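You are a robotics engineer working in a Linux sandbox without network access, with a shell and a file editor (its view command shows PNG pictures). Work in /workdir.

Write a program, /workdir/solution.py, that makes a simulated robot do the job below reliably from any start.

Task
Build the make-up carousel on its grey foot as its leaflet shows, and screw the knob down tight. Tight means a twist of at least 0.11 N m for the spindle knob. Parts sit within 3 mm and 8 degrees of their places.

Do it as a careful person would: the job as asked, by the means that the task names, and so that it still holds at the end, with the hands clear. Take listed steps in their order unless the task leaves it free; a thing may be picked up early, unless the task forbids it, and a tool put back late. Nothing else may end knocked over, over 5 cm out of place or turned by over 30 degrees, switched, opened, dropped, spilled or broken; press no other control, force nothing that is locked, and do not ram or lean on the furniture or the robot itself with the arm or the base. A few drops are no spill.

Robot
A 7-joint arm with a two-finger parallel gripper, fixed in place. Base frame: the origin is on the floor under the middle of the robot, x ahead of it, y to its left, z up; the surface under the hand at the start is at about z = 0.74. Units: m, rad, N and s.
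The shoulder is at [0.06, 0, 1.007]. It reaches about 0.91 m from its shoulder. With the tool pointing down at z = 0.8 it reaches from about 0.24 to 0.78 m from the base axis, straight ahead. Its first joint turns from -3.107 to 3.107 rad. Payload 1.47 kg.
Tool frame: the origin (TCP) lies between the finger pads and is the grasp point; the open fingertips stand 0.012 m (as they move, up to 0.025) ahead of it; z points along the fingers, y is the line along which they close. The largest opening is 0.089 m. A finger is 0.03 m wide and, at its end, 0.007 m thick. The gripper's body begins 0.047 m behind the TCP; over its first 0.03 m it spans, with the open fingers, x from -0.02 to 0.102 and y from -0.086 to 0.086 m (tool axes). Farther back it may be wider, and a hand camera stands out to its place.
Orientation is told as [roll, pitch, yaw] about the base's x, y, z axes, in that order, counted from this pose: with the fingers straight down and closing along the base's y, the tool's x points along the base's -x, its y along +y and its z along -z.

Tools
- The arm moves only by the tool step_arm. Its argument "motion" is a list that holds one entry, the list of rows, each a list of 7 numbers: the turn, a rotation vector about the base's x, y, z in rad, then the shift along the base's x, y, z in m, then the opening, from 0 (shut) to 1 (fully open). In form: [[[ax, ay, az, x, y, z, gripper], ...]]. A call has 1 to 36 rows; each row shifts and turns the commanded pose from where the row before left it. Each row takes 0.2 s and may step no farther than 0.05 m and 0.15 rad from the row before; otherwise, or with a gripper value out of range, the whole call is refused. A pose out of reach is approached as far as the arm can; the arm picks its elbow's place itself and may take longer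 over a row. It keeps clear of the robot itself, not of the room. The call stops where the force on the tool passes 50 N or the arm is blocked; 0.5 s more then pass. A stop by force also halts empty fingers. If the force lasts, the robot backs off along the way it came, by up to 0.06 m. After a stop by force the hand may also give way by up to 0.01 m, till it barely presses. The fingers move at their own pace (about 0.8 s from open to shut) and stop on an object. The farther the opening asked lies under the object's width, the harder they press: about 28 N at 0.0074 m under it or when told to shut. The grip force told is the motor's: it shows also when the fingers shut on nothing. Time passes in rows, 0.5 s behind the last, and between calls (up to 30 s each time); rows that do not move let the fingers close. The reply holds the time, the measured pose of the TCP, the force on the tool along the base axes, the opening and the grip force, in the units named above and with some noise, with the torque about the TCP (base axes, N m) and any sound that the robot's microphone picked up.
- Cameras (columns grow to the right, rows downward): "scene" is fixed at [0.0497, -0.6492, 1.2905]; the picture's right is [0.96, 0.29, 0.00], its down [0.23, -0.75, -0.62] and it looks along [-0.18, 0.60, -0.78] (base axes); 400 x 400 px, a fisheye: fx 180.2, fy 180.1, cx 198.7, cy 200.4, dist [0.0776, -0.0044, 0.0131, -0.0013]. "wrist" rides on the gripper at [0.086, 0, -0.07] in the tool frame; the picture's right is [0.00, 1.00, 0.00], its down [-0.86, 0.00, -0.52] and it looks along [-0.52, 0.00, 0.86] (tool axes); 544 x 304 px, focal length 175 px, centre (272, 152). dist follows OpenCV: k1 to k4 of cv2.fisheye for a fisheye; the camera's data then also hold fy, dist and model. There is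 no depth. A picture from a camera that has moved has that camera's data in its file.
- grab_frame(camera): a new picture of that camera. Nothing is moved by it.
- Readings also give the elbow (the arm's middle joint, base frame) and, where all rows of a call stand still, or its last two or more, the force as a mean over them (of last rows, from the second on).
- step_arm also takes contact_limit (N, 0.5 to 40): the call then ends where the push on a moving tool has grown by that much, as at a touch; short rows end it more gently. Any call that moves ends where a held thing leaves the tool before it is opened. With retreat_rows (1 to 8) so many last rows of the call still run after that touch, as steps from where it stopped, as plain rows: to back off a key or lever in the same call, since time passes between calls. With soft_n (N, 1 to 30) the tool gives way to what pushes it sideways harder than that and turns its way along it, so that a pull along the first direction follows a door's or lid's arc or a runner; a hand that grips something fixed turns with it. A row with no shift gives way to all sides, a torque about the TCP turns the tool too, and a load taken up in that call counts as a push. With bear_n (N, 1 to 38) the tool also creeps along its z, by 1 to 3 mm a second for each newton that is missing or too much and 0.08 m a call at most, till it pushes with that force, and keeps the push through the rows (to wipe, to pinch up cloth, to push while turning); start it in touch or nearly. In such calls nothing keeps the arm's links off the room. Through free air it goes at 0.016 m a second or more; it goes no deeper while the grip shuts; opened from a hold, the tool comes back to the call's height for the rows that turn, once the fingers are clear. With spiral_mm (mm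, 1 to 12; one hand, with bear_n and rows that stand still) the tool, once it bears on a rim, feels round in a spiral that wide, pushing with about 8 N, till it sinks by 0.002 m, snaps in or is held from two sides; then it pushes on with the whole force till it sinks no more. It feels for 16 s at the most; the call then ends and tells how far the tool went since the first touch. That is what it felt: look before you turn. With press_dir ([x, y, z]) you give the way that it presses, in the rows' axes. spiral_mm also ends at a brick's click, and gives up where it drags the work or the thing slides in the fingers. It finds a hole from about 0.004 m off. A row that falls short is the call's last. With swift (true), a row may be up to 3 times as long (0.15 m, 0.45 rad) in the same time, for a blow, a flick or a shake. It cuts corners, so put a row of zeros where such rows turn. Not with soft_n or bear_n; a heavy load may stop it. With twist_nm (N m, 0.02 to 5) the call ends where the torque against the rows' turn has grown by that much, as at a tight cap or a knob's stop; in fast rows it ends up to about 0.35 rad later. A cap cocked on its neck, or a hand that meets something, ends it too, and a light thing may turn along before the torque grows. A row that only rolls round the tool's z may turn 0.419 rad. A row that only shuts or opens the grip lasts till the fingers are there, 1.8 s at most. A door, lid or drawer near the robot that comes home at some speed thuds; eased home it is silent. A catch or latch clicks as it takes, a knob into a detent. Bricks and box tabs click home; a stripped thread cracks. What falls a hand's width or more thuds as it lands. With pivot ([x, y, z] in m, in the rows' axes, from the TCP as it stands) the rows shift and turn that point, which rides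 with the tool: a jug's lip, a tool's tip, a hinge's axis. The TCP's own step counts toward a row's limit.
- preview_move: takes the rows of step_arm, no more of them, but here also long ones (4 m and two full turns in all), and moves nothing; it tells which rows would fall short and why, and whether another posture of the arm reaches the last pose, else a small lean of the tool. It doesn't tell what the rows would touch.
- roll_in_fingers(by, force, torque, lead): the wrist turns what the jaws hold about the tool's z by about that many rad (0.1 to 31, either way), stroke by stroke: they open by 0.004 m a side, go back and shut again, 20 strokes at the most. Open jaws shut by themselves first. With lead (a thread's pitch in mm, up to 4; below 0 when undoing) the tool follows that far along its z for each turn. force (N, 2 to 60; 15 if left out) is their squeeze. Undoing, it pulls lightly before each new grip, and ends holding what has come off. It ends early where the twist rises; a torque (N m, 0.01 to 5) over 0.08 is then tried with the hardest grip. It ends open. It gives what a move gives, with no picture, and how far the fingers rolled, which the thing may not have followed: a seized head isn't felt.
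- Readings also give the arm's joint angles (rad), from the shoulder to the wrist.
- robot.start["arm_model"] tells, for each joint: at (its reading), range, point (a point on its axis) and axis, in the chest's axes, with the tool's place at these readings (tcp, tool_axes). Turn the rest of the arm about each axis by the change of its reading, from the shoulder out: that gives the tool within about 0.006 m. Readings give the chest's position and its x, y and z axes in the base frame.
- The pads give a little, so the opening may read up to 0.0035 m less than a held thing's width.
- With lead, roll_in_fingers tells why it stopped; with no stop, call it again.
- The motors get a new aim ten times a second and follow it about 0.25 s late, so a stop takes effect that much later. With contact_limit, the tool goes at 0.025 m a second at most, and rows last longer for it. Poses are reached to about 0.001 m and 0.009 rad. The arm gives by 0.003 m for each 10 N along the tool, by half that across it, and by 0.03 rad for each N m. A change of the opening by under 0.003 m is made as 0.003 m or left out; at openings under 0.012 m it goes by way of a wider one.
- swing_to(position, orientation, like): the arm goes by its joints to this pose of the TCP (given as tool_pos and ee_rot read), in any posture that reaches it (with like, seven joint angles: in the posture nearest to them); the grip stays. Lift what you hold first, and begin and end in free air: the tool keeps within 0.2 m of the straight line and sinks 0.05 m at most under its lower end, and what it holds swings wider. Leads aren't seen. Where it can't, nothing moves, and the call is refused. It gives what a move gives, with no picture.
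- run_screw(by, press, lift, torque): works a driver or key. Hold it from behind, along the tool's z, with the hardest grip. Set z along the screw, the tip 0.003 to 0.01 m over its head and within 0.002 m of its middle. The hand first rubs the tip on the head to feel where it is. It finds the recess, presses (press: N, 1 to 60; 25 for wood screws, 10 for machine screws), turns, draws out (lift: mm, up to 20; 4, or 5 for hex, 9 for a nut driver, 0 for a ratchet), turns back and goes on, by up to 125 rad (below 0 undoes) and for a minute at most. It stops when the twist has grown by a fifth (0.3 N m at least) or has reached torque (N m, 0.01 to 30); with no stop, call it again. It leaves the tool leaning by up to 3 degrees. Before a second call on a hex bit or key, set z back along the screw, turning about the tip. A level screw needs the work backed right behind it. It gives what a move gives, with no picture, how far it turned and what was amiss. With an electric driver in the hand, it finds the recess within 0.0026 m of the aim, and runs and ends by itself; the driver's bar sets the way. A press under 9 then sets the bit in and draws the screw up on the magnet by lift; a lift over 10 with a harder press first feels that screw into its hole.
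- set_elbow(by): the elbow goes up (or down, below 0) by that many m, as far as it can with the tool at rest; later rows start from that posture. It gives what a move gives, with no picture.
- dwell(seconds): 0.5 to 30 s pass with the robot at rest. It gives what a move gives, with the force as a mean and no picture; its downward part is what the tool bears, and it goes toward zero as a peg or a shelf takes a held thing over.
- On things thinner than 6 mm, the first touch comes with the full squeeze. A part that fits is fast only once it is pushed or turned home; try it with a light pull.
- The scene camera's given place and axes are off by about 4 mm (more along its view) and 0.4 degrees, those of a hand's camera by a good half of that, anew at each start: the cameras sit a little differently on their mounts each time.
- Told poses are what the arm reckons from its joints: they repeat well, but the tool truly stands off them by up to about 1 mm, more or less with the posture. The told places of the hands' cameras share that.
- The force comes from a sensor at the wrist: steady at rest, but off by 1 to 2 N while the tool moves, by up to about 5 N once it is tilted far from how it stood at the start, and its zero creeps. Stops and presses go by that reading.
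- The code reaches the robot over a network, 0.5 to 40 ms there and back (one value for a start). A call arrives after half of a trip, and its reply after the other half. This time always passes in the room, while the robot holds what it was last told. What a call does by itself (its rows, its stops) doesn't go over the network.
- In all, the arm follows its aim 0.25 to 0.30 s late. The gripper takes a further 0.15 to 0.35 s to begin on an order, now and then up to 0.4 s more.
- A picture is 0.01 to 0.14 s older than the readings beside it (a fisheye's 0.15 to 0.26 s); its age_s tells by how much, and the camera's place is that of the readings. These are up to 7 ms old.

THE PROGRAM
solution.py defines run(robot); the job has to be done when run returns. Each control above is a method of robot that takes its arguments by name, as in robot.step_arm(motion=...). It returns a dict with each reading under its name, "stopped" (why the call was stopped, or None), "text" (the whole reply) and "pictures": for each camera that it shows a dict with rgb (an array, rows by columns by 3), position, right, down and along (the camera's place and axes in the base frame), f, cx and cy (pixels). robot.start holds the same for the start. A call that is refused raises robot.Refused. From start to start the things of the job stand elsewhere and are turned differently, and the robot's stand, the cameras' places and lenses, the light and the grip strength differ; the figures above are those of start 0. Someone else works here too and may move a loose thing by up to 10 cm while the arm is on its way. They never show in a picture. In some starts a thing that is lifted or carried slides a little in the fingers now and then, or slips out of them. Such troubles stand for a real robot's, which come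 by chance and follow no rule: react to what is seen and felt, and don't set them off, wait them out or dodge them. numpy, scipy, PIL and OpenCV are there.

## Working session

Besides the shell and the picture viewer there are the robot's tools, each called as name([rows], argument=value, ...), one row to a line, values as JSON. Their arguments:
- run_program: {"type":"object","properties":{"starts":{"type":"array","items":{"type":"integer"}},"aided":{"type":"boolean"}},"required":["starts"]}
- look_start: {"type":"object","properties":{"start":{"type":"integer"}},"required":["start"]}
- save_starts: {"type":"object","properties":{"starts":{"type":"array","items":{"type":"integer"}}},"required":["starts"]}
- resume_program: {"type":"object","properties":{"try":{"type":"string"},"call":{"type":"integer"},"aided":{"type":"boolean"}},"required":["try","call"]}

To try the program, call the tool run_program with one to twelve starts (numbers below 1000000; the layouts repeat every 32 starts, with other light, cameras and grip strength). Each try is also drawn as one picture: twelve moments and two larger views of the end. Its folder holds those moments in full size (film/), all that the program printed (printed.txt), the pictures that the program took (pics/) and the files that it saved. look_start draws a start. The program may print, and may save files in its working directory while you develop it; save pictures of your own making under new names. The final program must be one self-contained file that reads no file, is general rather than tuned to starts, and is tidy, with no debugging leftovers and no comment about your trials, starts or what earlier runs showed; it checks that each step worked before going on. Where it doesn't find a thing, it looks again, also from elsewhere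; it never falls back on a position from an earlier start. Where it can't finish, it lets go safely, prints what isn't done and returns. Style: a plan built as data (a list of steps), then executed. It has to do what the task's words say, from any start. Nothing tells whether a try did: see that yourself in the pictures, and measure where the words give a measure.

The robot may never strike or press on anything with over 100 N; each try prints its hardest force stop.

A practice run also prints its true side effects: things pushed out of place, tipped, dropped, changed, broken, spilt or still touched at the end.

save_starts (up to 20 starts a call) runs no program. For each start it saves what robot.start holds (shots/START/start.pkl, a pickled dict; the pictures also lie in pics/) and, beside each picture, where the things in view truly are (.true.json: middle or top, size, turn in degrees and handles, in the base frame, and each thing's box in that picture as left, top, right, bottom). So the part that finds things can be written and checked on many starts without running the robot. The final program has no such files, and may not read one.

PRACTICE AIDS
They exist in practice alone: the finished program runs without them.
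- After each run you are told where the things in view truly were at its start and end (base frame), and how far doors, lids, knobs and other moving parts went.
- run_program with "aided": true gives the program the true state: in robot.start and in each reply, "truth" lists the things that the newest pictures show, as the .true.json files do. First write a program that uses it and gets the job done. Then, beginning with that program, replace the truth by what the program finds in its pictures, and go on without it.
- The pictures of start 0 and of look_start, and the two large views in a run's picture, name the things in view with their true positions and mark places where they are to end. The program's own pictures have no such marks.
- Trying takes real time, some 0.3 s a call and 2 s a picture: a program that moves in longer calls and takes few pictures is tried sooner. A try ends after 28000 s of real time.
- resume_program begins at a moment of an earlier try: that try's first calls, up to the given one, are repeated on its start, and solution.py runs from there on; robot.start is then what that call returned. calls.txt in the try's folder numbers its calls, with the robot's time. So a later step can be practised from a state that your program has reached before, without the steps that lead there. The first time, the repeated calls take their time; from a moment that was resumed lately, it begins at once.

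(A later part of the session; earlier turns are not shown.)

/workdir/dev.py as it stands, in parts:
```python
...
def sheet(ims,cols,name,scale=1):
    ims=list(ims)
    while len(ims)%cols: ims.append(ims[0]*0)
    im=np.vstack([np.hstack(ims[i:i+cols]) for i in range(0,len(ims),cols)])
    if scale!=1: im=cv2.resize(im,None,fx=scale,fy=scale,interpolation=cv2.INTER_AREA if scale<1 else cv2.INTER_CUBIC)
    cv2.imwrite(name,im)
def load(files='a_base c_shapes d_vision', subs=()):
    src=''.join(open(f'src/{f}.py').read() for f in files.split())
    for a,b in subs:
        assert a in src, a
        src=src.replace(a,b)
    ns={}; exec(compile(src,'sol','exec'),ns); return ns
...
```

```bash
cd /workdir && cat src/g_build.py src/z_debug.py
```

```text
# ---------------------------------------------------------------- the builder

KIT = {DISH: 1, DECK: 1, CUP: 4, COLUMN: 1, DIVIDER: 4, COLLAR: 1, KNOB: 1, BALL: 6}
LIKELY = {FOOT: 0.6, DISH: 0.62, DECK: 0.35, CUP: 0.45, COLUMN: 0.42, DIVIDER: 0.3, COLLAR: 0.3, KNOB: 0.3, BALL: 0.2}
SURVEY_HEIGHT, SURVEY_LEAN = 1070.0, 0.4


def same_shape_turns(shape):
    return HEADINGS[::24 // shape.order] if shape.order else HEADINGS


class Builder:
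    def __init__(self, robot):
        self.robot, self.arm = robot, Arm(robot)
        self.camera = Camera(self.picture(), self.arm.pose)
        self.carousel = None  # the pose of the foot; once the column is on, it turns with the column
        self.built = [Thing(FOOT, Pose())]  # in the carousel's axes
        self.loose = []
        self.held = None  # in the tool's axes
        self.mistakes = []
        self.grid = self.ground = self.table = None
        self.surveys = 0

    # -------- looking

    def picture(self):
        return self.robot.grab_frame(camera="wrist")["pictures"]["wrist"]

    def look(self):
        return View(self.picture(), self.camera, self.arm.opening)

    def standing_things(self):
        return self.loose + [Thing(thing.shape, self.carousel @ thing.pose) for thing in self.built]

    def screens(self, but=None):
        """What may hide edges of a thing."""
        near = [] if but is None else [t for t in self.standing_things() if t is not but and apart(t.pose.p, but.pose.p) < 110]
        held = [Thing(self.held.shape, self.arm.pose @ self.held.pose)] if self.held else []
        return [(thing.shape, thing.pose) for thing in near + held]

    def overview(self, radius, side):
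        goal = polar(radius, side, SURVEY_HEIGHT, hand_axes(side + np.pi, -SURVEY_LEAN))
        up = self.arm.aim.at_height(max(self.arm.aim.p[2], SURVEY_HEIGHT - 100))
        self.arm.go(line(self.arm.aim, up) + arc(up, goal, self.arm.twist))
        picture = self.picture()
        self.camera.learn_wood(picture["rgb"])
        return picture

    def find_foot(self, step):
        """Looks about for the foot, then surveys the table and learns how the camera sits."""
        first, pictures, grid = azimuth(self.arm.pose.p), [], Grid(SHOULDER, 900, 4.0)
        for side in first + np.radians([0, 30, 60, -30, -60, 90, 120, -90]):
            pictures.append(self.overview(330 + 60 * self.surveys, np.clip(side, -2.6, 2.6)))
            score, _ = likeness(grid, [View(picture, self.camera, self.arm.opening) for picture in pictures], FOOT)
            if score.max() > LIKELY[FOOT]:
                break
        else:
            self.surveys += 1
            raise Trouble("the foot is not to be seen")
        self.carousel = standing(grid.places[np.unravel_index(score.argmax(), score.shape)])
        views = self.survey()
        for angle in (np.pi, np.pi / 3, 5 * np.pi / 3):
            self.travel(Pose(self.carousel.p + 190 * UP, hand_axes(azimuth(self.carousel.p) + angle)))
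            views.append(self.look())
        self.carousel = search(views[-3:], FOOT, self.carousel, 8, np.arange(12) * np.pi / 36)
        slack = (2.5, 2.5, 2.5, 0.005, 0.005, 0.005)
        (self.carousel,), _ = fit(views[-3:], [(FOOT, self.carousel)], reaches=(5, 4, 3, 3, 2, 2, 1.5, 1.5), camera_slack=slack)
        large = [(t.shape, self.fitted(t, views[:-3], 6)[0]) for t in self.loose if t.shape in (DISH, DECK)]
        (self.carousel, *_), support = fit(views, [(FOOT, self.carousel)] + large, camera_slack=slack)
        if support[0] < 0.25:
            self.camera.seat = Pose()
            raise Trouble("the foot does not show clearly")

    def survey(self):
        """Looks over the table, each time from other places, for the loose parts and for what is in the way."""
        self.arm.jaws = FULL_OPENING
        middle, wider = azimuth(self.carousel.p) + np.radians((0, 11, -11)[self.surveys % 3]), 1 + 0.15 * min(self.surveys, 2)
        self.surveys += 1
        places = [(330, side) for side in (50, 20, -10, -40, -70)] + [(580, side) for side in (-60, -42, -24, -6, 12, 30)]
        pictures = [self.overview(radius, middle + wider * np.radians(side)) for radius, side in places]
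        views = [View(picture, self.camera, self.arm.opening) for picture in pictures]
        coarse, self.grid = Grid(self.carousel.p, 720, 4.0), Grid(self.carousel.p, 720, 2.0)
        cells = coarse.cells(self.grid.places)
        self.table = table_top(coarse, views)[cells]
        heights = obstacle_heights(coarse, views)[cells] * cv2.erode(self.table, disc(4))
        self.loose = []
        self.find_parts(views, self.table * (cv2.erode(heights, disc(6)) < 200))
        for thing in self.standing_things():
            spread = self.grid.distances(thing.pose.p) < thing.shape.radius + 10
            heights[spread] = np.minimum(heights[spread], RACK_TOP if thing.shape is DIVIDER else 0)
        self.ground = cv2.morphologyEx(cv2.morphologyEx(heights, cv2.MORPH_CLOSE, disc(4)), cv2.MORPH_OPEN, disc(2))
        return views

    def find_parts(self, views, allowed):
        grid = Grid(self.carousel.p, 720, 2.5)
        allowed = allowed[self.grid.cells(grid.places)] * (grid.distances(SHOULDER) < 930)
        for shape, count in KIT.items():
            missing = count - sum(thing.shape is shape for thing in self.built)
            if missing:
                score, yaws = likeness(grid, views, shape)
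                for _ in range(missing):
                    pose = self.best_place(grid, score * allowed, yaws, shape)
                    if pose is None:
                        break
                    self.loose.append(Thing(shape, pose))
                    if shape is not BALL:
                        self.loose[-1].pose = self.fitted(self.loose[-1], sorted(views, key=lambda view: apart(view.pose.p, pose.p))[:4], 9)[0]

    def best_place(self, grid, score, yaws, shape, but=None):
        """The likeliest pose for the shape that no other thing takes up, or None."""
        score = score.copy()
        for thing in self.standing_things() + [thing for thing in self.mistakes if thing.shape is shape]:
            if thing is not but:
                sizes = [14 if kind is DIVIDER else kind.radius - 2 for kind in (shape, thing.shape)]
                score[grid.distances(thing.pose.p) < sum(sizes)] = 0
        best = np.unravel_index(score.argmax(), score.shape)
        if score[best] > LIKELY[shape]:
            return standing(grid.places[best], yaws[best], TABLE + (RACK_FLOOR if shape is DIVIDER else 0))

    def fitted(self, thing, views, span):
        """The thing's pose by its edges, and the share of them that the views confirm."""
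        shape, others = thing.shape, self.screens(thing)
        yaws = {DIVIDER: (0, -0.1, 0.1, np.pi, np.pi - 0.1, np.pi + 0.1), DECK: np.arange(15) * np.pi / 30, COLUMN: np.arange(15) * np.pi / 30}
        pose = search(views, shape, thing.pose, span, yaws.get(shape, (0,)) if span > 4 else (0,), others)
        (pose,), (support,) = fit(views, [(shape, pose)], others=others)
        return pose, support

    def sight(self, thing, views, span):
        """Finds a loose thing anew within span of where it was; tells how far it has moved."""
        grid = Grid(thing.pose.p, span + thing.shape.radius + 40, 1.0 if thing.shape is BALL else 2.0)
        score, yaws = likeness(grid, views, thing.shape)
        distances = grid.distances(thing.pose.p)
        pose = self.best_place(grid, score * (distances < span) * (1 + 0.5 * (distances < 12)), yaws, thing.shape, thing)
        if pose is None:
            self.loose.remove(thing)
            raise Trouble(f"the {thing.shape.name} is not where it was")
        before = thing.pose
        if thing.shape is BALL:
            thing.pose = pose
        else:
            moved = apart(pose.p, before.p) > 12
            thing.pose = pose if moved else before
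            thing.pose, support = self.fitted(thing, views, 12 if moved else 4)
            self.note("sight", thing, support)
        return apart(thing.pose.p, before.p)

    def measure_carousel(self, views):
        """Brings the carousel's pose up to date, also where it has been moved or turned."""
        whole, others = Group(self.built), self.screens()
        (pose,), (support,) = fit(views, [(whole, self.carousel)], (2, 2, 1e-3, 1e-5, 1e-5, 0.05), others)
        self.note("carousel", pose, support)
        self.carousel = pose

    def note(self, *what):
        pass

    # -------- moving

    def room(self, but=None, more=()):
        return Room(self.grid, self.ground, [thing for thing in self.standing_things() if thing is not but] + list(more))

    def carried_points(self):
        hand = hand_points(self.arm.jaws)
        return np.vstack([hand, self.held.pose(self.held.shape.cloud[::3])]) if self.held else hand

    def travel(self, goal):
        """Up, over and down to the goal, on the lowest way that is clear."""
        room, points, start = self.room(), self.carried_points(), self.arm.aim
        for height in TABLE + CARRY_HEIGHT + np.array([0, 40, 90, 140]):
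            up, over = [pose.raised(max(0.0, height - pose(points)[:, 2].min())) for pose in (start, goal)]
            for pull in (None, 0, 100):
                corners = [up, over]
                if pull is not None:
                    radius = max(260.0, min(apart(pose.p, SHOULDER) for pose in corners) - pull)
                    corners[1:1] = [polar(radius, azimuth(pose.p), pose.p[2], pose.R) for pose in corners]
                way = arc(up, corners[1], self.arm.twist)
                for here, there in zip(corners[1:], corners[2:]):
                    way += arc(here, there, twist(here))
                if all(spare_reach(pose) > -6 and room.gap(pose.raised(-12)(points)) >= 3 for pose in way[1:-1]):
                    return self.arm.go(line(start, up) + [up] + way + [over] + line(over, goal))
        raise Trouble("there is no clear way")

    # -------- taking a part

    def seat_cost(self, room, held, seats):
        """The cheapest of the seats (poses of the part) for this hold, and its cost."""
        grip = GRIPS[held.shape]
        hand, back = hand_points(grip.width, grip.width + 8), held.pose.inverse()
        costs = [room.cost(seat @ back, hand, TABLE + CARRY_HEIGHT + (seat @ back).p[2] - seat.p[2]) for seat in seats]
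        return min(zip(costs, range(len(seats))))

    def best_grasp(self, things, seats=None, pitches=PITCHES, more=()):
        """The cheapest (cost, thing, tool pose) that takes one of the things and, with seats, also puts it there."""
        best, whole_room = (np.inf, None, None), self.room()
        for thing in things:
            grip, room = GRIPS[thing.shape], self.room(thing, more)
            hand = hand_points(grip.width, grip.width + grip.play)
            for pitch in pitches:
                tilted, known = 4 * abs(pitch) + 0.5 * (pitch != 0), {}
                if tilted >= best[0]:
                    break
                options = [(tilted + room.cost(tool, hand, tool.p[2] + CARRY_HEIGHT), tool) for tool in grasps(thing, pitch)]
                for cost, tool in sorted(options, key=lambda option: option[0]):
                    if cost >= best[0]:
                        break
                    if seats:
                        held = Thing(thing.shape, tool.inverse() @ thing.pose)
                        key = tuple(np.round(np.r_[held.pose.p, held.pose.R[0] * thing.shape.order], 1))
                        if key not in known:
                            known[key] = self.seat_cost(whole_room, held, seats)[0]
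                        cost += known[key]
                    if cost < best[0]:
                        best = (cost, thing, tool)
        return best

    def take(self, thing, choose):
        """Looks at the thing from high and from low, then grips and lifts it; choose gives the tool pose for that."""
        arm, grip = self.arm, GRIPS[thing.shape]
        arm.jaws = grip.width + grip.play
        for _ in range(4):
            tool = choose()
            if tool is None:
                raise Trouble(f"the hand cannot get at the {thing.shape.name}")
            hold = thing.pose.inverse() @ tool
            aside = 60 * tool.R[:, 1] * np.sign(tool.R[:, 1] @ (self.carousel.p - tool.p)) if thing.shape is DIVIDER else np.zeros(3)
            self.travel(tool.raised(130).shifted(aside))
            views, yaw = [self.look()], thing.pose.yaw
            if self.sight(thing, views, 130) > 8:
                continue
            if thing.shape is not DIVIDER:
                hold = Pose(R=spin(yaw - thing.pose.yaw)) @ hold
            above = (thing.pose @ hold).raised(thing.shape.height - grip.level + grip.depth + 14)
            arm.go(line(arm.aim, above.at_height(arm.aim.p[2])) + line(above.at_height(arm.aim.p[2]), above))
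            views.append(self.look())
            if self.sight(thing, views[-1:] if thing.shape is not DIVIDER else views, 130) < 6:
                break
        else:
            raise Trouble(f"the {thing.shape.name} does not stay put")
        tool = thing.pose @ hold
        arm.go_straight(tool.at_height(arm.aim.p[2]))
        if not arm.feel(tool, 5.0, 3.0) and arm.pose.p[2] > tool.p[2] + 2.5:
            raise Trouble(f"something is in the way of the fingers at the {thing.shape.name}")
        arm.set_jaws(grip.width - grip.squeeze)
        self.loose.remove(thing)
        self.held = Thing(thing.shape, arm.pose.inverse() @ thing.pose)
        self.held.pose.p[1] *= bool(grip.rim)
        self.check_opening()
        if thing.shape is not BALL:
            view = self.look()
            slack = (0.3, 0.5, 1e-3, 1e-5, 1e-5, 0.01) if thing.shape is DIVIDER else (2, 2, 1e-3, 1e-5, 1e-5, 0.05)
            frame = Pose(thing.pose.p, spin(heading_and_lean(tool.R)[0]))
            (pose,), (support,) = fit([view], [(thing.shape, arm.pose @ self.held.pose)], slack, frame=frame)
            self.held.pose = view.tool.inverse() @ pose
            self.note("gripped", self.held, support)
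        arm.go_straight(arm.aim.raised(20), 7.0)
        self.check_opening()

    def check_opening(self):
        shape = self.held.shape
        if not -3.0 < self.arm.opening - GRIPS[shape].width < 3.5 or self.arm.opening < 1.2:
            raise Trouble(f"the {shape.name} is not in the fingers")

    def check_hold(self, view):
        self.check_opening()
        if self.held.shape is not BALL:
            (pose,), (support,) = fit([view], [(self.held.shape, view.tool @ self.held.pose)], (2, 0.5, 2, 0.02, 0.05, 0.02), frame=view.tool)
            self.note("hold", Thing(self.held.shape, view.tool.inverse() @ pose), support)

    def let_go(self):
        self.arm.set_jaws(GRIPS[self.held.shape].width + 9)
        self.held = None
        self.arm.go_straight(self.arm.aim.raised(30), 10.0)

    # -------- making room

    def free_seats(self, shape):
        """Poses on the open table, well within reach and away from the carousel, the roomiest first."""
        room, grid = self.room(), self.grid
        space = cv2.distanceTransform(np.uint8((room.widened[0] < 5) * self.table), cv2.DIST_L2, 3) * grid.cell - shape.radius
        radius = grid.distances(SHOULDER)
        merit = (np.minimum(space, 70) - 0.03 * grid.distances(self.arm.pose.p) - 0.5 * np.maximum(0, np.abs(radius - 470) - 150)
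                 - np.maximum(0, 190 + shape.radius - grid.distances(self.carousel.p)) - 1e3 * (space < 10))
        for _ in range(8):
            place = grid.places[np.unravel_index(merit.argmax(), merit.shape)]
            merit[grid.distances(place) < 40] = -np.inf
            yield [standing(place, yaw) for yaw in HEADINGS]

    def set_down(self):
        """Stands the held part on a free spot of the table."""
        room, shape = self.room(), self.held.shape
        options = [(self.seat_cost(room, self.held, seats), rank, seats) for rank, seats in enumerate(self.free_seats(shape))]
        (cost, index), _, seats = min(options, key=lambda option: option[0][0] + 0.2 * option[1])
        if cost == np.inf:
            raise Trouble(f"there is no room to set the {shape.name} down")
        tool = seats[index] @ self.held.pose.inverse()
        self.travel(tool.raised(25))
        self.check_opening()
        self.arm.feel(tool.raised(-3), 4.0)
        self.let_go()
        self.loose.append(Thing(shape, seats[index]))

    def set_aside(self, thing):
        self.take(thing, lambda: self.best_grasp([thing])[2])
        self.set_down()

    def make_room(self, step):
        """Moves the parts away that the finished carousel would hem in."""
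        finished = [Thing(later.shape, self.carousel @ later.seat) for later in PLAN if later.shape in (DISH, DECK)]
        for thing in list(self.loose):
            if thing.shape in (COLUMN, COLLAR, KNOB, CUP) and apart(thing.pose.p, self.carousel.p) < 190:
                if self.best_grasp([thing], more=finished)[0] > 3.4:
                    self.set_aside(thing)

    # -------- putting a part in

    def seats(self, step):
        return [self.carousel @ step.seat @ Pose(R=spin(yaw)) for yaw in same_shape_turns(step.shape)]

    def fetch(self, step):
        things = [thing for thing in self.loose if thing.shape is step.shape]
        if not things:
            raise Trouble(f"no {step.shape.name} is to be seen")
        pitches = PITCHES[:1] if step.shape is KNOB else PITCHES
        cost, thing, _ = self.best_grasp(things, self.seats(step), pitches)
        if cost == np.inf:
            self.set_aside(self.best_grasp(things)[1] or things[0])
            thing = self.loose[-1]
        self.take(thing, lambda: self.best_grasp([thing], self.seats(step), pitches)[2])

    def insert(self, step):
        """Carries the held part over its seat and lowers it in; gives the seat in the carousel's axes."""
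        arm, shape = self.arm, step.shape
        cost, index = self.seat_cost(self.room(), self.held, self.seats(step))
        seat = step.seat @ Pose(R=spin(same_shape_turns(shape)[index]))

        def tool(height, out=0.0, across=0.0, yaw=0.0):
            return self.carousel @ seat @ Pose([out, across, height], spin(yaw)) @ self.held.pose.inverse()

        high = tool(CARRY_HEIGHT + 15 - seat.p[2])
        self.travel(high.shifted(high.R[:, 1] * np.sign(self.held.pose.p[1]) * 1.3 * GRIPS[shape].rim))
        view = self.look()
        self.check_hold(view)
        self.measure_carousel([view])
        arm.go_straight(tool(CARRY_HEIGHT + 15 - seat.p[2]))
        for out, across, yaw in step.tries:
            hover = tool(step.entry + 6, out + step.out, across, yaw)
            arm.go_straight(hover, 30.0)
            arm.go_straight(hover)
            self.check_hold(self.look())
            left = self.lower(lambda height: tool(height, out + step.out * (height > 25), across, yaw), step)
            self.note("lowered", left)
            if left < step.drop + 2.0:
                return seat
            arm.follow(line(arm.aim, arm.aim.at_height(hover.p[2]), 8.0))
            self.check_opening()
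        raise Trouble(f"the {shape.name} does not go in")

    def lower(self, tool, step):
        """Lowers the part, giving way sideways where it rubs; tells how far it then is above its seat."""
        arm, rested, given = self.arm, self.arm.force, np.zeros(3)
        levels = [level for level in (step.entry - 7, step.entry - 22, 26, 24) if step.drop + 10 < level < step.entry]
        for level in sorted(levels, reverse=True) + [step.drop - 1.0 * (step.drop == 0)]:
            for catch in range(5):
                reached = arm.feel(tool(level).shifted(given), step.push * (1 + 0.3 * catch), 2.0 if level < 12 or level > step.entry - 23 else 4.0)
                arm.rest()
                left, push = arm.pose.p[2] - tool(0).p[2], arm.force - rested
                self.note("  level", level, reached, left, push)
                if np.hypot(*push[:2]) > 1.0:
                    given += np.clip(0.18 * push, -1, 1) * [1, 1, 0]
                if reached or left < step.drop + 0.8:
                    break
                if left > step.entry - 2.5 or catch == 4:
                    return left
        return left

    def put_in(self, step):
        self.fetch(step)
        seat = self.insert(step)
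        if step.shape is KNOB:
            self.screw_down()
        else:
            self.let_go()
        self.built.append(Thing(step.shape, seat))
        self.inspect(step)

    def inspect(self, step):
        self.arm.jaws = 70.0
        part = self.built[-1]
        if step.shape is BALL:
            self.note("seated", self.look())
            return
        heading = heading_and_lean(self.arm.aim.R)[0]
        self.travel(Pose(self.carousel.p + 200 * UP, hand_axes(heading)))
        view = self.look()
        self.measure_carousel([view])
        rest = [(Group(self.built[:-1]), self.carousel)]
        (pose,), (support,) = fit([view], [(part.shape, self.carousel @ part.pose)], (2, 2, 3, 0.05, 0.05, 0.1), rest)
        self.note("seated", Thing(part.shape, (self.carousel @ part.pose).inverse() @ pose), support)

    def screw_down(self):
        arm = self.arm
        axis = Pose(self.carousel.p)
        arm.follow([(axis @ Pose(R=spin(-0.1 * k)) @ axis.inverse() @ arm.aim).raised(-0.02 * k) for k in range(1, 9)])
        arm.set_jaws(40)
        self.held = None
        arm.go_straight(Pose([*self.carousel.p[:2], arm.aim.p[2]], arm.aim.R))
        for _ in range(6):
            arm.note(self.robot.roll_in_fingers(by=14.0, force=15.0, torque=0.06, lead=1.25))
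            arm.aim, arm.jaws = arm.pose, arm.opening
            self.note("rolled", arm.reply["stopped"], arm.reply["fingers rolled"], arm.pose.p)
            if arm.reply["stopped"]:
                break

    def recover(self):
        raise SystemExit


class Step(NamedTuple):
    title: str
    action: Callable
    shape: Shape = None
    seat: Pose = None  # the part's place in the carousel's axes
    entry: float = 0.0  # how far above its seat the part first meets something
    push: float = 6.0  # the force at which lowering stops, N
    drop: float = 0.0  # how far above its seat it is let go
    out: float = 0.0  # how far outward it is held while it enters
    tries: tuple = ((0, 0, 0), (0, 0, 0), (1.6, 0, 0), (-1.6, 0, 0), (0, 1.6, 0), (0, -1.6, 0))  # shifts and turns to try, in this order


def round_the_axis(count, radius, z, first=0.0):
    return [Pose(R=spin(first + k * 2 * np.pi / count)) @ Pose([radius, 0, z]) for k in range(count)]


SIDEWAYS = tuple((0, across, 0) for across in (0, 0.8, -0.8, 0, 1.6, -1.6, 2.4, -2.4))
PLAN = [
    Step("find the foot and the parts", Builder.find_foot),
    Step("make room round the foot", Builder.make_room),
    *[Step(f"ball {k + 1} into its seat", Builder.put_in, BALL, seat.raised(11.5), 0, 4) for k, seat in enumerate(round_the_axis(6, SEAT_CIRCLE, PLATE))],
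    Step("dish over the spindle", Builder.put_in, DISH, Pose(28 * UP), 116, 8),
    Step("column over the spindle", Builder.put_in, COLUMN, Pose(32 * UP), 112, 7),
    *[Step(f"divider {k + 1} into its groove", Builder.put_in, DIVIDER, seat, 85.4, 5, out=1.3, tries=SIDEWAYS) for k, seat in enumerate(round_the_axis(4, 45.7, 32))],
    Step("deck onto the column", Builder.put_in, DECK, Pose(117 * UP), 27, 5),
    Step("collar over the spindle", Builder.put_in, COLLAR, Pose(123 * UP), 21, 6),
    Step("knob onto the spindle", Builder.put_in, KNOB, Pose(141.3 * UP), 3, 5),
    *[Step(f"cup {k + 1} into its hole", Builder.put_in, CUP, seat, 20, 5) for k, seat in enumerate(round_the_axis(4, HOLE_CIRCLE, 101.5, np.pi / 4))],
]


def run(robot):
    builder = Builder(robot)
    for step in PLAN:
        builder.note("STEP", step.title)
        step.action(builder, step)


# ---- development only
import pickle, time, traceback
np.set_printoptions(suppress=True, precision=2, linewidth=200)
SHOTS = []
def _fmt(x):
    if isinstance(x, Thing): return f"{x.shape.name} {_fmt(x.pose)}"
    if isinstance(x, Pose): return f"{x.p.round(2)} r{turn_vector(x.R).round(3).tolist()}"
    if isinstance(x, View): return "view"
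    if isinstance(x, (float, np.floating)): return f"{x:.2f}"
    return str(x)
def _truth(b, shape, near):
    T = [t for t in (getattr(b, 'truth', None) or []) if t['name'].split()[-1] == shape.name]
    if not T: return ""
    c = near(shape.height / 2 * UP)
    t = min(T, key=lambda t: np.linalg.norm(1000 * np.array(t['centre']) - c))
    return f" | err {(c - 1000 * np.array(t['centre'])).round(1)} yaw {np.degrees(wrap(near.yaw - np.radians(t['yaw']), 2 * np.pi / shape.order)) if shape.order else 0:.0f} tilt {t['tilt']}"
def _note(b, *what):
    extra = ""
    if what[0] == "sight": extra = _truth(b, what[1].shape, what[1].pose)
    if what[0] in ("gripped", "hold"): extra = _truth(b, what[1].shape, b.arm.pose @ what[1].pose)
    if what[0] == "carousel": extra = _truth(b, FOOT, what[1])
    if what[0] == "seated": extra = _truth(b, b.built[-1].shape, b.carousel @ b.built[-1].pose)
    LOG.write(f"[{b.arm.reply['clock']:.0f} #{len(SHOTS) - 1}] " + " ".join(map(_fmt, what)) + extra + "\n"); LOG.flush()
Builder.note = _note
def _picture(b):
    r = b.robot.grab_frame(camera="wrist"); b.truth = r.get("truth")
    SHOTS.append(dict(pic=r["pictures"]["wrist"], truth=b.truth, reply={k: v for k, v in b.arm.reply.items() if k not in ("truth", "pictures", "text")}, state=_state(b)))
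    return r["pictures"]["wrist"]
def _state(b):
    P = lambda p: (p.p.copy(), p.R.copy())
    if not hasattr(b, "surveys"): return None
    return dict(carousel=b.carousel and P(b.carousel), built=[(t.shape.name, P(t.pose)) for t in b.built], loose=[(t.shape.name, P(t.pose)) for t in b.loose],
                held=b.held and (b.held.shape.name, P(b.held.pose)), seat=P(b.camera.seat), wood=b.camera.wood)
Builder.picture = _picture
_init = Builder.__init__
def _new(b, robot):
    global B
    B = b; _init(b, robot)
Builder.__init__ = _new
_run = run
def run(robot):
    global LOG
    LOG = open("log.txt", "w"); t0 = time.process_time()
    try: _run(robot)
    except BaseException: print(traceback.format_exc()[-700:]); LOG.write(traceback.format_exc())
    pickle.dump(dict(shots=SHOTS, ground=B.ground, table=B.table, corner=B.grid and B.grid.corner), open("shots.pkl", "wb"))
    print("cpu", round(time.process_time() - t0), "pictures", len(SHOTS))
```

```bash
cd /workdir && ls runs/019_start0 && tail -30 runs/019_start0/log.txt && tail -15 runs/019_start0/calls.txt | cut -c1-300; cat dev.py
```

```text
calls.txt
film
film.png
log.txt
pics
printed.txt
shots.pkl
solution.py
[353 #59]   level 105 True 105.05 [ 0.03  0.   -0.02]
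[356 #59]   level 90 True 89.85 [0.04 0.01 0.  ]
[361 #59]   level 26 True 25.45 [ 0.03  0.05 -0.06]
[363 #59]   level 24 True 23.15 [ 0.14  0.02 -0.08]
[368 #59]   level -1.00 True 0.45 [-0.52  0.11  2.97]
[368 #59] lowered 0.45
[373 #60] carousel [ 450.54 -113.38  740.  ] r[0.0, 0.0, 0.015] 0.62 | err [-0.5  0.6 -0. ] yaw -0 tilt 0
[373 #60] seated column [ 1.08 -0.6   3.36] r[0.007, 0.007, -0.001] 0.83 | err [-0.5  0.6  0.5] yaw -0 tilt 0
[373 #60] STEP divider 1 into its groove
[384 #61] sight divider [ 514.56 -455.9   745.  ] r[0.0, 0.0, 3.141] 0.59 | err [-0.4 -0.9 -0. ] yaw -0 tilt 0
[386 #62] sight divider [ 513.58 -455.2   745.  ] r[-0.0, 0.0, 3.136] 0.59 | err [-1.4 -0.2  0. ] yaw -0 tilt 0
[393 #63] gripped divider [-0.08 -0.27 60.79] r[-3.137, 0.003, 0.007] 0.50 | err [-1.3 -0.6 -0.1] yaw -0 tilt 0
Traceback (most recent call last):
  File "solution.py", line 1271, in run
    try: _run(robot)
         ~~~~^^^^^^^
  File "solution.py", line 1225, in run
    step.action(builder, step)
    ~~~~~~~~~~~^^^^^^^^^^^^^^^
  File "solution.py", line 1150, in put_in
    seat = self.insert(step)
  File "solution.py", line 1112, in insert
    self.travel(high.shifted(high.R[:, 1] * np.sign(self.held.pose.p[1]) * 1.3 * GRIPS[shape].rim))
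    ~~~~~~~~~~~^^^^^^^^^^^^^^^^^^^^^^^^^^^^^^^^^^^^^^^^^^^^^^^^^^^^^^^^^^^^^^^^^^^^^^^^^^^^^^^^^^^^
  File "solution.py", line 952, in travel
    return self.arm.go(line(start, up) + [up] + way + [over] + line(over, goal))
           ~~~~~~~~~~~^^^^^^^^^^^^^^^^^^^^^^^^^^^^^^^^^^^^^^^^^^^^^^^^^^^^^^^^^^
  File "solution.py", line 207, in go
    raise Trouble(self.reply["stopped"] or "a pose was out of reach")
<run_path>.Trouble: stopped in row 8: the held thing left the tool; the commanded pose is now the measured one
216 369.0 s step_arm
217 370.6 s step_arm
218 372.9 s step_arm
219 373.0 s grab_frame
220 381.9 s step_arm
221 384.0 s step_arm
222 384.0 s grab_frame
223 386.3 s step_arm
224 386.3 s grab_frame
225 387.8 s step_arm
226 390.9 s step_arm
227 392.6 s step_arm
228 392.6 s grab_frame
229 394.2 s step_arm
230 396.2 s step_arm
import pickle, glob, json, numpy as np, cv2
def surveys():
    out={}
    for f in sorted(glob.glob('runs/007_start[237]/survey.pkl')+glob.glob('runs/008_*/survey.pkl')):
        out[int(f.split('start')[1].split('/')[0])]=pickle.load(open(f,'rb'))
    return out
def truth(s,S):
    T={}
    L=[t for x in S for t in x['truth']]
    for c in ['wrist','scene']: L+=json.load(open(f'shots/{s}/pics/000_{c}.true.json'))['things']
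    for t in L: T[(t['name'].split()[-1],tuple(t['centre']))]=t
    by={}
    for (n,c),t in T.items(): by.setdefault(n,[]).append(np.r_[np.array(c)*1000,np.radians(t['yaw'])])
    return by
def sheet(ims,cols,name,scale=1):
    ims=list(ims)
    while len(ims)%cols: ims.append(ims[0]*0)
    im=np.vstack([np.hstack(ims[i:i+cols]) for i in range(0,len(ims),cols)])
    if scale!=1: im=cv2.resize(im,None,fx=scale,fy=scale,interpolation=cv2.INTER_AREA if scale<1 else cv2.INTER_CUBIC)
    cv2.imwrite(name,im)
def load(files='a_base c_shapes d_vision', subs=()):
    src=''.join(open(f'src/{f}.py').read() for f in files.split())
    for a,b in subs:
        assert a in src, a
        src=src.replace(a,b)
    ns={}; exec(compile(src,'sol','exec'),ns); return ns
def views_of(ns,S):
    r=S[0]['reply']; R=ns['Rotation'].from_euler('xyz',r['ee_rot']).as_matrix()@ns['FINGERS_DOWN']
    cam=ns['Camera'](S[0]['pic'],ns['Pose'](1000*np.array(r['tool_pos']),R))
    for x in S[:8]: cam.learn_wood(x['pic']['rgb'])
    return cam,[ns['View'](x['pic'],cam,1000*x['reply']['opening']) for x in S]
def overlay(ns,view,bodies,size=440,label='',others=(),pad=14):
    U=[view.project(p(e[:,:3]))[0] for s,p in bodies for e in [ns['seen_edges'](view,s,p,others)] if len(e)]
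    u=np.vstack(U) if U else np.array([[200,100.],[340,240]])
    lo=u.min(0);hi=u.max(0);c=(lo+hi)/2;k=(size-20)/((hi-lo).max()+pad)
    M=np.array([[k,0,size/2-k*c[0]],[0,k,size/2-k*c[1]]]); im=cv2.warpAffine(view.rgb[...,::-1],M,(size,size),flags=cv2.INTER_CUBIC)
    for x in (u-c)*k+size/2: cv2.circle(im,tuple(np.round(x*8).astype(int)),9,(255,0,0),-1,cv2.LINE_AA,3)
    cv2.putText(im,label,(5,15),0,.5,(0,0,255)); return im
```

View /workdir/runs/019_start0/film.png

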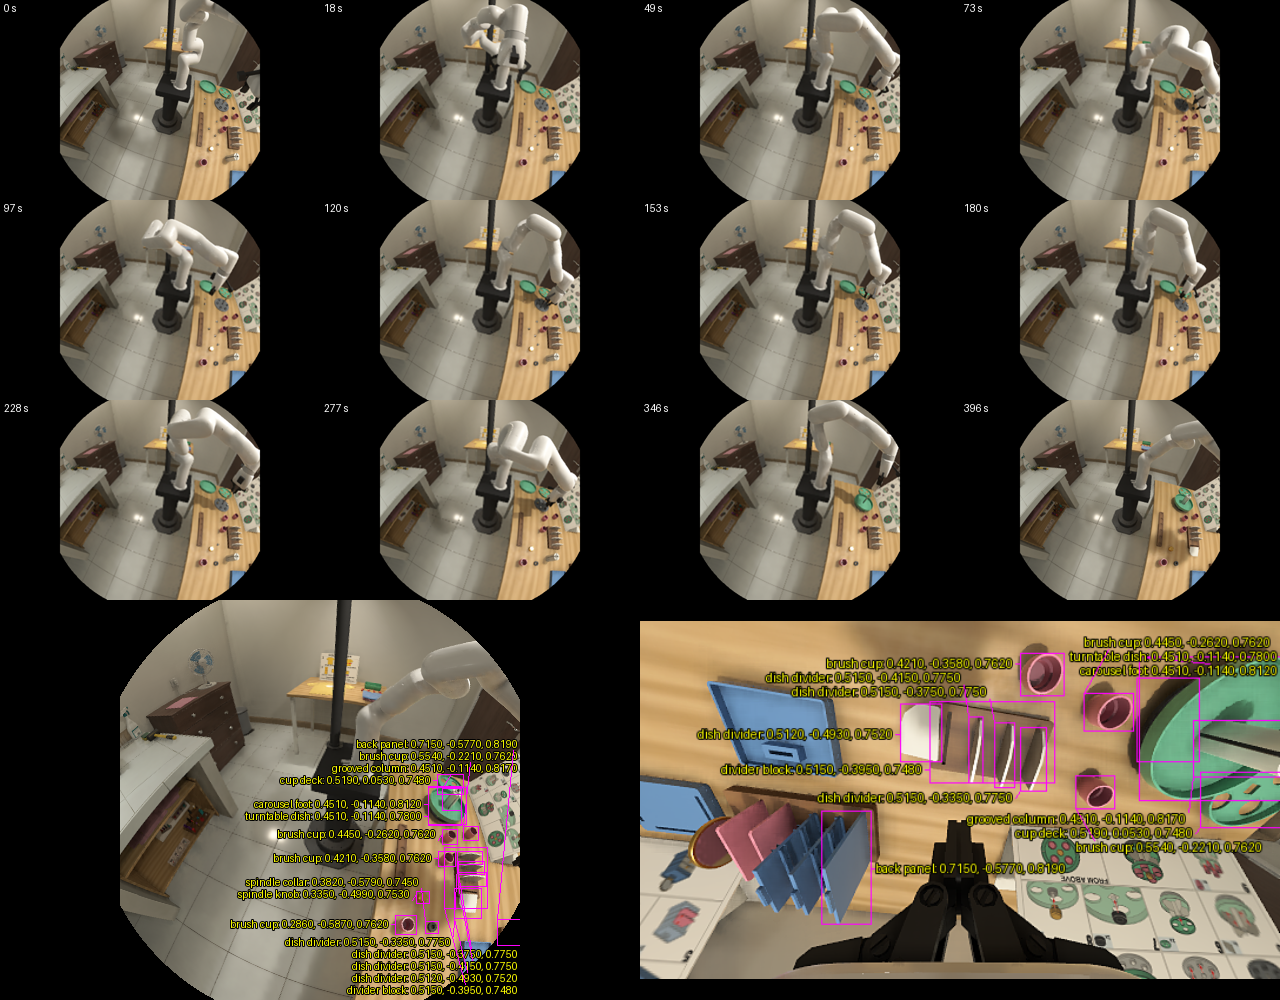

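```bash
cd /workdir && cat > t8.py <<'E'
import pickle, cv2, numpy as np
from dev import *
D=pickle.load(open('runs/019_start0/shots.pkl','rb'))
S=D['shots']
for k in (61,62,63):
    r=S[k]['reply']; print(k, r['tool_pos'], r['opening'], r['finger_force'], r.get('mean force'))
sheet([S[k]['pic']['rgb'][...,::-1] for k in (61,62,63)],2,'v/a.png')
E
python3 t8.py; grep -n "hold\|gripped" runs/019_start0/log.txt | cut -c1-200; cat runs/019_start0/printed.txt | tail -20 | cut -c1-400
```

```text
61 [0.5169, -0.396, 0.9357] 0.0182 0.1 [0.13, -0.2, 0.35]
62 [0.5151, -0.4558, 0.8432] 0.0182 0.2 [0.04, -0.36, 0.19]
63 [0.5133, -0.4556, 0.8057] 0.004 26.0 [0.03, -0.35, 0.47]
5:[77 #18] gripped collar [ 0.24 -0.   26.08] r[0.82, -3.031, -0.002] 0.39 | err [1.3 0.6 0.2] yaw 0 tilt 0
39:[291 #51] gripped dish [  1.29 -83.76  30.83] r[-3.139, 0.001, -0.003] 0.22 | err [0.9 1.3 0.4] yaw 0 tilt 0
40:[298 #52] hold dish [  1.79 -83.38  29.68] r[3.129, 0.004, 0.014] 0.52 | err [ 0.4 -1.8  2. ] yaw 0 tilt 1
42:[302 #53] hold dish [  1.51 -83.63  30.08] r[3.135, 0.003, 0.019] 0.49 | err [ 0.5 -0.9  2.7] yaw 0 tilt 1
54:[340 #57] gripped column [-15.03  -0.26  83.25] r[-2.98, 0.76, -0.315] 0.59 | err [-1.   0.7  0.8] yaw -0 tilt 0
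55:[346 #58] hold column [-13.63  -0.26  80.61] r[-2.978, 0.748, -0.323] 0.79 | err [0.5 0.5 3.6] yaw -0 tilt 0
57:[350 #59] hold column [-14.2   -0.46  81.01] r[-2.977, 0.746, -0.323] 0.76 | err [ 0.3 -0.1  3.4] yaw -0 tilt 0
69:[393 #63] gripped divider [-0.08 -0.27 60.79] r[-3.137, 0.003, 0.007] 0.50 | err [-1.3 -0.6 -0.1] yaw -0 tilt 0
t_in
    seat = self.insert(step)
  File "solution.py", line 1112, in insert
    self.travel(high.shifted(high.R[:, 1] * np.sign(self.held.pose.p[1]) * 1.3 * GRIPS[shape].rim))
    ~~~~~~~~~~~^^^^^^^^^^^^^^^^^^^^^^^^^^^^^^^^^^^^^^^^^^^^^^^^^^^^^^^^^^^^^^^^^^^^^^^^^^^^^^^^^^^^
  File "solution.py", line 952, in travel
    return self.arm.go(line(start, up) + [up] + way + [over] + line(over, goal))
           ~~~~~~~~~~~^^^^^^^^^^^^^^^^^^^^^^^^^^^^^^^^^^^^^^^^^^^^^^^^^^^^^^^^^^
  File "solution.py", line 207, in go
    raise Trouble(self.reply["stopped"] or "a pose was out of reach")
<run_path>.Trouble: stopped in row 8: the held thing left the tool; the commanded pose is now the measured one

cpu 18 pictures 64
```

View /workdir/v/a.png

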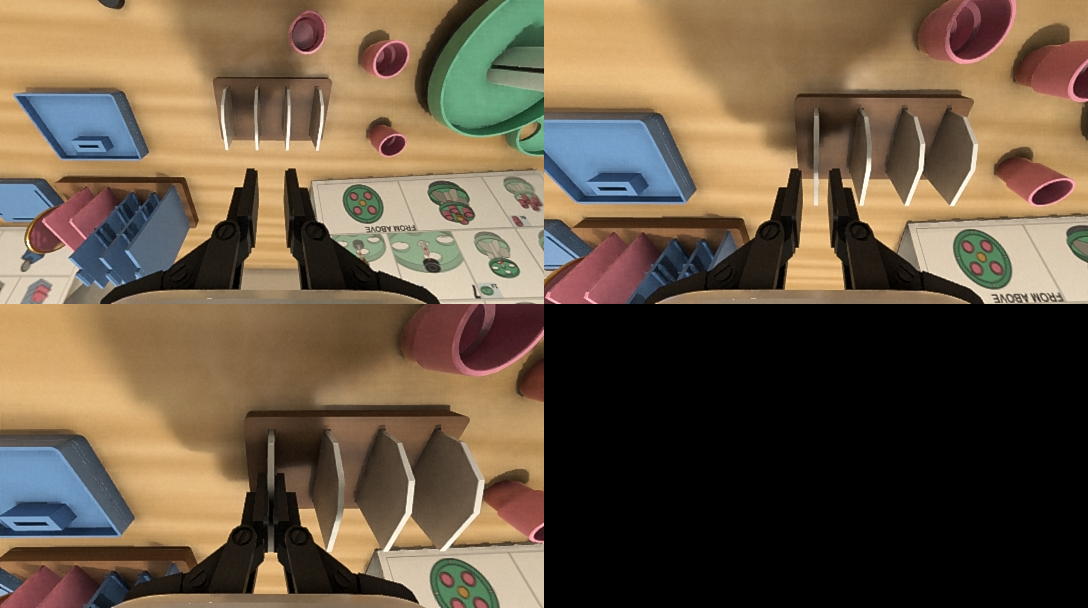

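```bash
cd /workdir && sed -n 1,52p runs/019_start0/log.txt | grep -v level | cut -c1-150; cat > t8.py <<'E'
import pickle, cv2, numpy as np
from dev import *
D=pickle.load(open('runs/019_start0/shots.pkl','rb'))
S=D['shots']
sheet([S[k]['pic']['rgb'][...,::-1] for k in (14,23,24,45,47,48)],2,'v/a.png')
E
python3 t8.py; ls exp runs; cat exp/e8.py 2>/dev/null | head -40
```

```text
[0 #0] STEP find the foot and the parts
[58 #15] STEP make room round the foot
[70 #16] sight collar [ 573.55 -118.77  740.  ] r[0.0, 0.0, 0.0] 0.72 | err [-0.5  0.2  0. ] yaw 0 tilt 0
[71 #17] sight collar [ 574.82 -118.26  740.  ] r[0.0, 0.0, -0.0] 0.49 | err [0.8 0.7 0. ] yaw 0 tilt 0
[77 #18] gripped collar [ 0.24 -0.   26.08] r[0.82, -3.031, -0.002] 0.39 | err [1.3 0.6 0.2] yaw 0 tilt 0
[91 #18] STEP ball 1 into its seat
[113 #21] carousel [ 450.52 -113.9   740.  ] r[0.0, 0.0, 0.016] 0.46 | err [-0.5  0.1 -0. ] yaw -0 tilt 0
[120 #22] lowered -0.60
[123 #23] seated view | err [-0.5 -0.1 11.5] yaw 0 tilt 32
[123 #23] STEP ball 2 into its seat
[143 #26] carousel [ 450.57 -114.6   740.  ] r[0.0, 0.0, 0.017] 0.63 | err [-0.4 -0.6 -0. ] yaw -0 tilt 0
[150 #27] lowered -0.70
[153 #28] seated view | err [-0.1 -0.6 11.5] yaw 0 tilt 81
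[153 #28] STEP ball 3 into its seat
[170 #31] carousel [ 451.52 -114.84  740.  ] r[0.0, 0.0, 0.017] 0.57 | err [ 0.5 -0.8 -0. ] yaw -0 tilt 0
[177 #32] lowered -0.70
[180 #33] seated view | err [ 0.8 -0.7 11.5] yaw 0 tilt 31
[180 #33] STEP ball 4 into its seat
[198 #36] carousel [ 451.98 -114.3   740.  ] r[0.0, 0.0, 0.018] 0.54 | err [ 1.  -0.3 -0. ] yaw 0 tilt 0
[205 #37] lowered -0.90
[208 #38] seated view | err [ 1.  -0.2 11.5] yaw 0 tilt 39
[208 #38] STEP ball 5 into its seat
[228 #41] carousel [ 451.37 -113.71  740.  ] r[-0.0, 0.0, 0.016] 0.52 | err [ 0.4  0.3 -0. ] yaw -0 tilt 0
[235 #42] lowered -0.70
[238 #43] seated view | err [ 25.1 -40.7  11.5] yaw 0 tilt 39
[238 #43] STEP ball 6 into its seat
[267 #46] carousel [ 450.81 -113.71  740.  ] r[-0.0, 0.0, 0.018] 0.53 | err [-0.2  0.3 -0. ] yaw 0 tilt 0
[274 #47] lowered -0.30
[277 #48] seated view | err [-0.4  1.2 11.5] yaw 0 tilt 37
[277 #48] STEP dish over the spindle
[283 #49] sight dish [328.89  75.24 740.  ] r[-0.0, 0.0, 0.0] 0.58 | err [-0.1  3.2 -0. ] yaw 0 tilt 0
[285 #50] sight dish [329.81  76.85 740.  ] r[-0.0, 0.0, -0.0] 0.34 | err [ 0.8  4.9 -0. ] yaw 0 tilt 0
[291 #51] gripped dish [  1.29 -83.76  30.83] r[-3.139, 0.001, -0.003] 0.22 | err [0.9 1.3 0.4] yaw 0 tilt 0
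[298 #52] hold dish [  1.79 -83.38  29.68] r[3.129, 0.004, 0.014] 0.52 | err [ 0.4 -1.8  2. ] yaw 0 tilt 1
[298 #52] carousel [ 450.68 -113.81  740.  ] r[-0.0, 0.0, 0.021] 0.40 | err [-0.3  0.2 -0. ] yaw 0 tilt 0
[302 #53] hold dish [  1.51 -83.63  30.08] r[3.135, 0.003, 0.019] 0.49 | err [ 0.5 -0.9  2.7] yaw 0 tilt 1
[320 #53] lowered 0.16
[325 #54] carousel [ 450.15 -114.85  740.  ] r[0.0, 0.0, 0.021] 0.54 | err [-0.8 -0.9 -0. ] yaw 0 tilt 0
[325 #54] seated dish [0.52 0.02 1.15] r[-0.052, 0.001, -0.0] 0.62 | err [-0.8 -0.9 -0. ] yaw 0 tilt 0
[325 #54] STEP column over the spindle
[332 #55] sight column [ 468.1 -539.7  740. ] r[0.0, -0.0, 0.006] 0.83 | err [-0.9  0.3  0.5] yaw -1 tilt 0
exp:
common.py
e1.py
e10.py
e2.py
e3.py
e4.py
e5.py
e6.py
e7.py
e8.py
e9.py

runs:
003_start1
004_start0
005_start0
006_start0
007_start0
007_start2
007_start3
007_start7
008_start0
008_start1
008_start12
008_start14
008_start18
008_start19
008_start22
008_start25
008_start27
008_start31
008_start4
008_start8
009_start0
010_start0
011_start0
012_start0
013_start0
014_start0
015_start0
016_start0
017_start0
018_start0
019_start0

def run(robot):
    np.set_printoptions(suppress=True, precision=2)
    x = X(robot); a = x.a
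    F = standing((450.8, -114), -3.1243); az = azimuth(F.p)
    C = standing((450.8, -114), 0, 772)
    a.jaws = 60; x.go(Pose([*C.p[:2], 900], hand_axes(az + np.pi))); v = x.look('column')
    (C,), q = fit([v], [(COLUMN, C)], slack=(1, 1, .1, 1e-5, 1e-5, .1)); print('column', C.p, C.yaw, q); x.up(930)
    D = standing((519, 53), -1.61); a.jaws = 18
    side = D.yaw + np.pi * 1.5; R = hand_axes(side - np.pi / 2)
    P = D.p + 68.2 * toward(side)
    x.go(Pose([*P[:2], 930], R)); x.line(Pose([*P[:2], 820], R)); v = x.look('deck')
    (D,), q = fit([v], [(DECK, search([v], DECK, D, 3))]); print('deck', D.p, D.yaw, q)
    P = D.p + 68.2 * toward(side)
    x.line(Pose([*P[:2], 740 + 7 + 25], R), step=4, contact_limit=5); x.jaws(0); v = x.look('shut')
    (D,), q = fit([v], [(DECK, D)]); print('deck', D.p, q); G = a.pose.inverse() @ D
    x.up(930); x.line(a.aim); v = x.look('lifted'); print(a.force, a.reply['torque'])
    (D,), q = fit([v], [(DECK, a.pose @ G)], slack=(2, 2, 2, .05, .05, .02)); print('deck', D.p - (a.pose @ G).p, D.tilt, q); G = a.pose.inverse() @ D
    k = min(range(4), key=lambda k: abs(wrap(heading_and_lean((C @ Pose(R=spin(k * np.pi / 2)) @ G.inverse()).R)[0] - az - np.pi)))
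    def tool(z, yaw=0, dx=0): return C @ Pose([dx, 0, z], spin(k * np.pi / 2 + yaw)) @ G.inverse()
    def where(): return (C.inverse() @ a.pose @ G).p
    x.go(tool(125)); x.line(tool(116)); f0 = a.force; x.look('hover')
    ok = x.line(tool(94), step=2, contact_limit=8); print('   at', where(), a.force - f0); x.look('low')
    for yaw in (0.12, 0.06, 0.03, 0):
        x.line(tool(94, yaw)); ok = x.line(tool(83, yaw), step=1, contact_limit=4); print('   yaw', yaw, 'at', where(), a.force - f0, a.opening); x.look('in'); x.tell('column'); x.tell('deck')
    x.jaws(14); x.up(930); x.look('free'); x.tell('deck')
    # collar
    K = standing((574, -119)); a.jaws = 46; R = hand_axes(np.pi / 2)
    x.go(Pose([*K.p[:2], 960], R)); x.line(Pose([*K.p[:2], 900], R)); x.look('collar')
```

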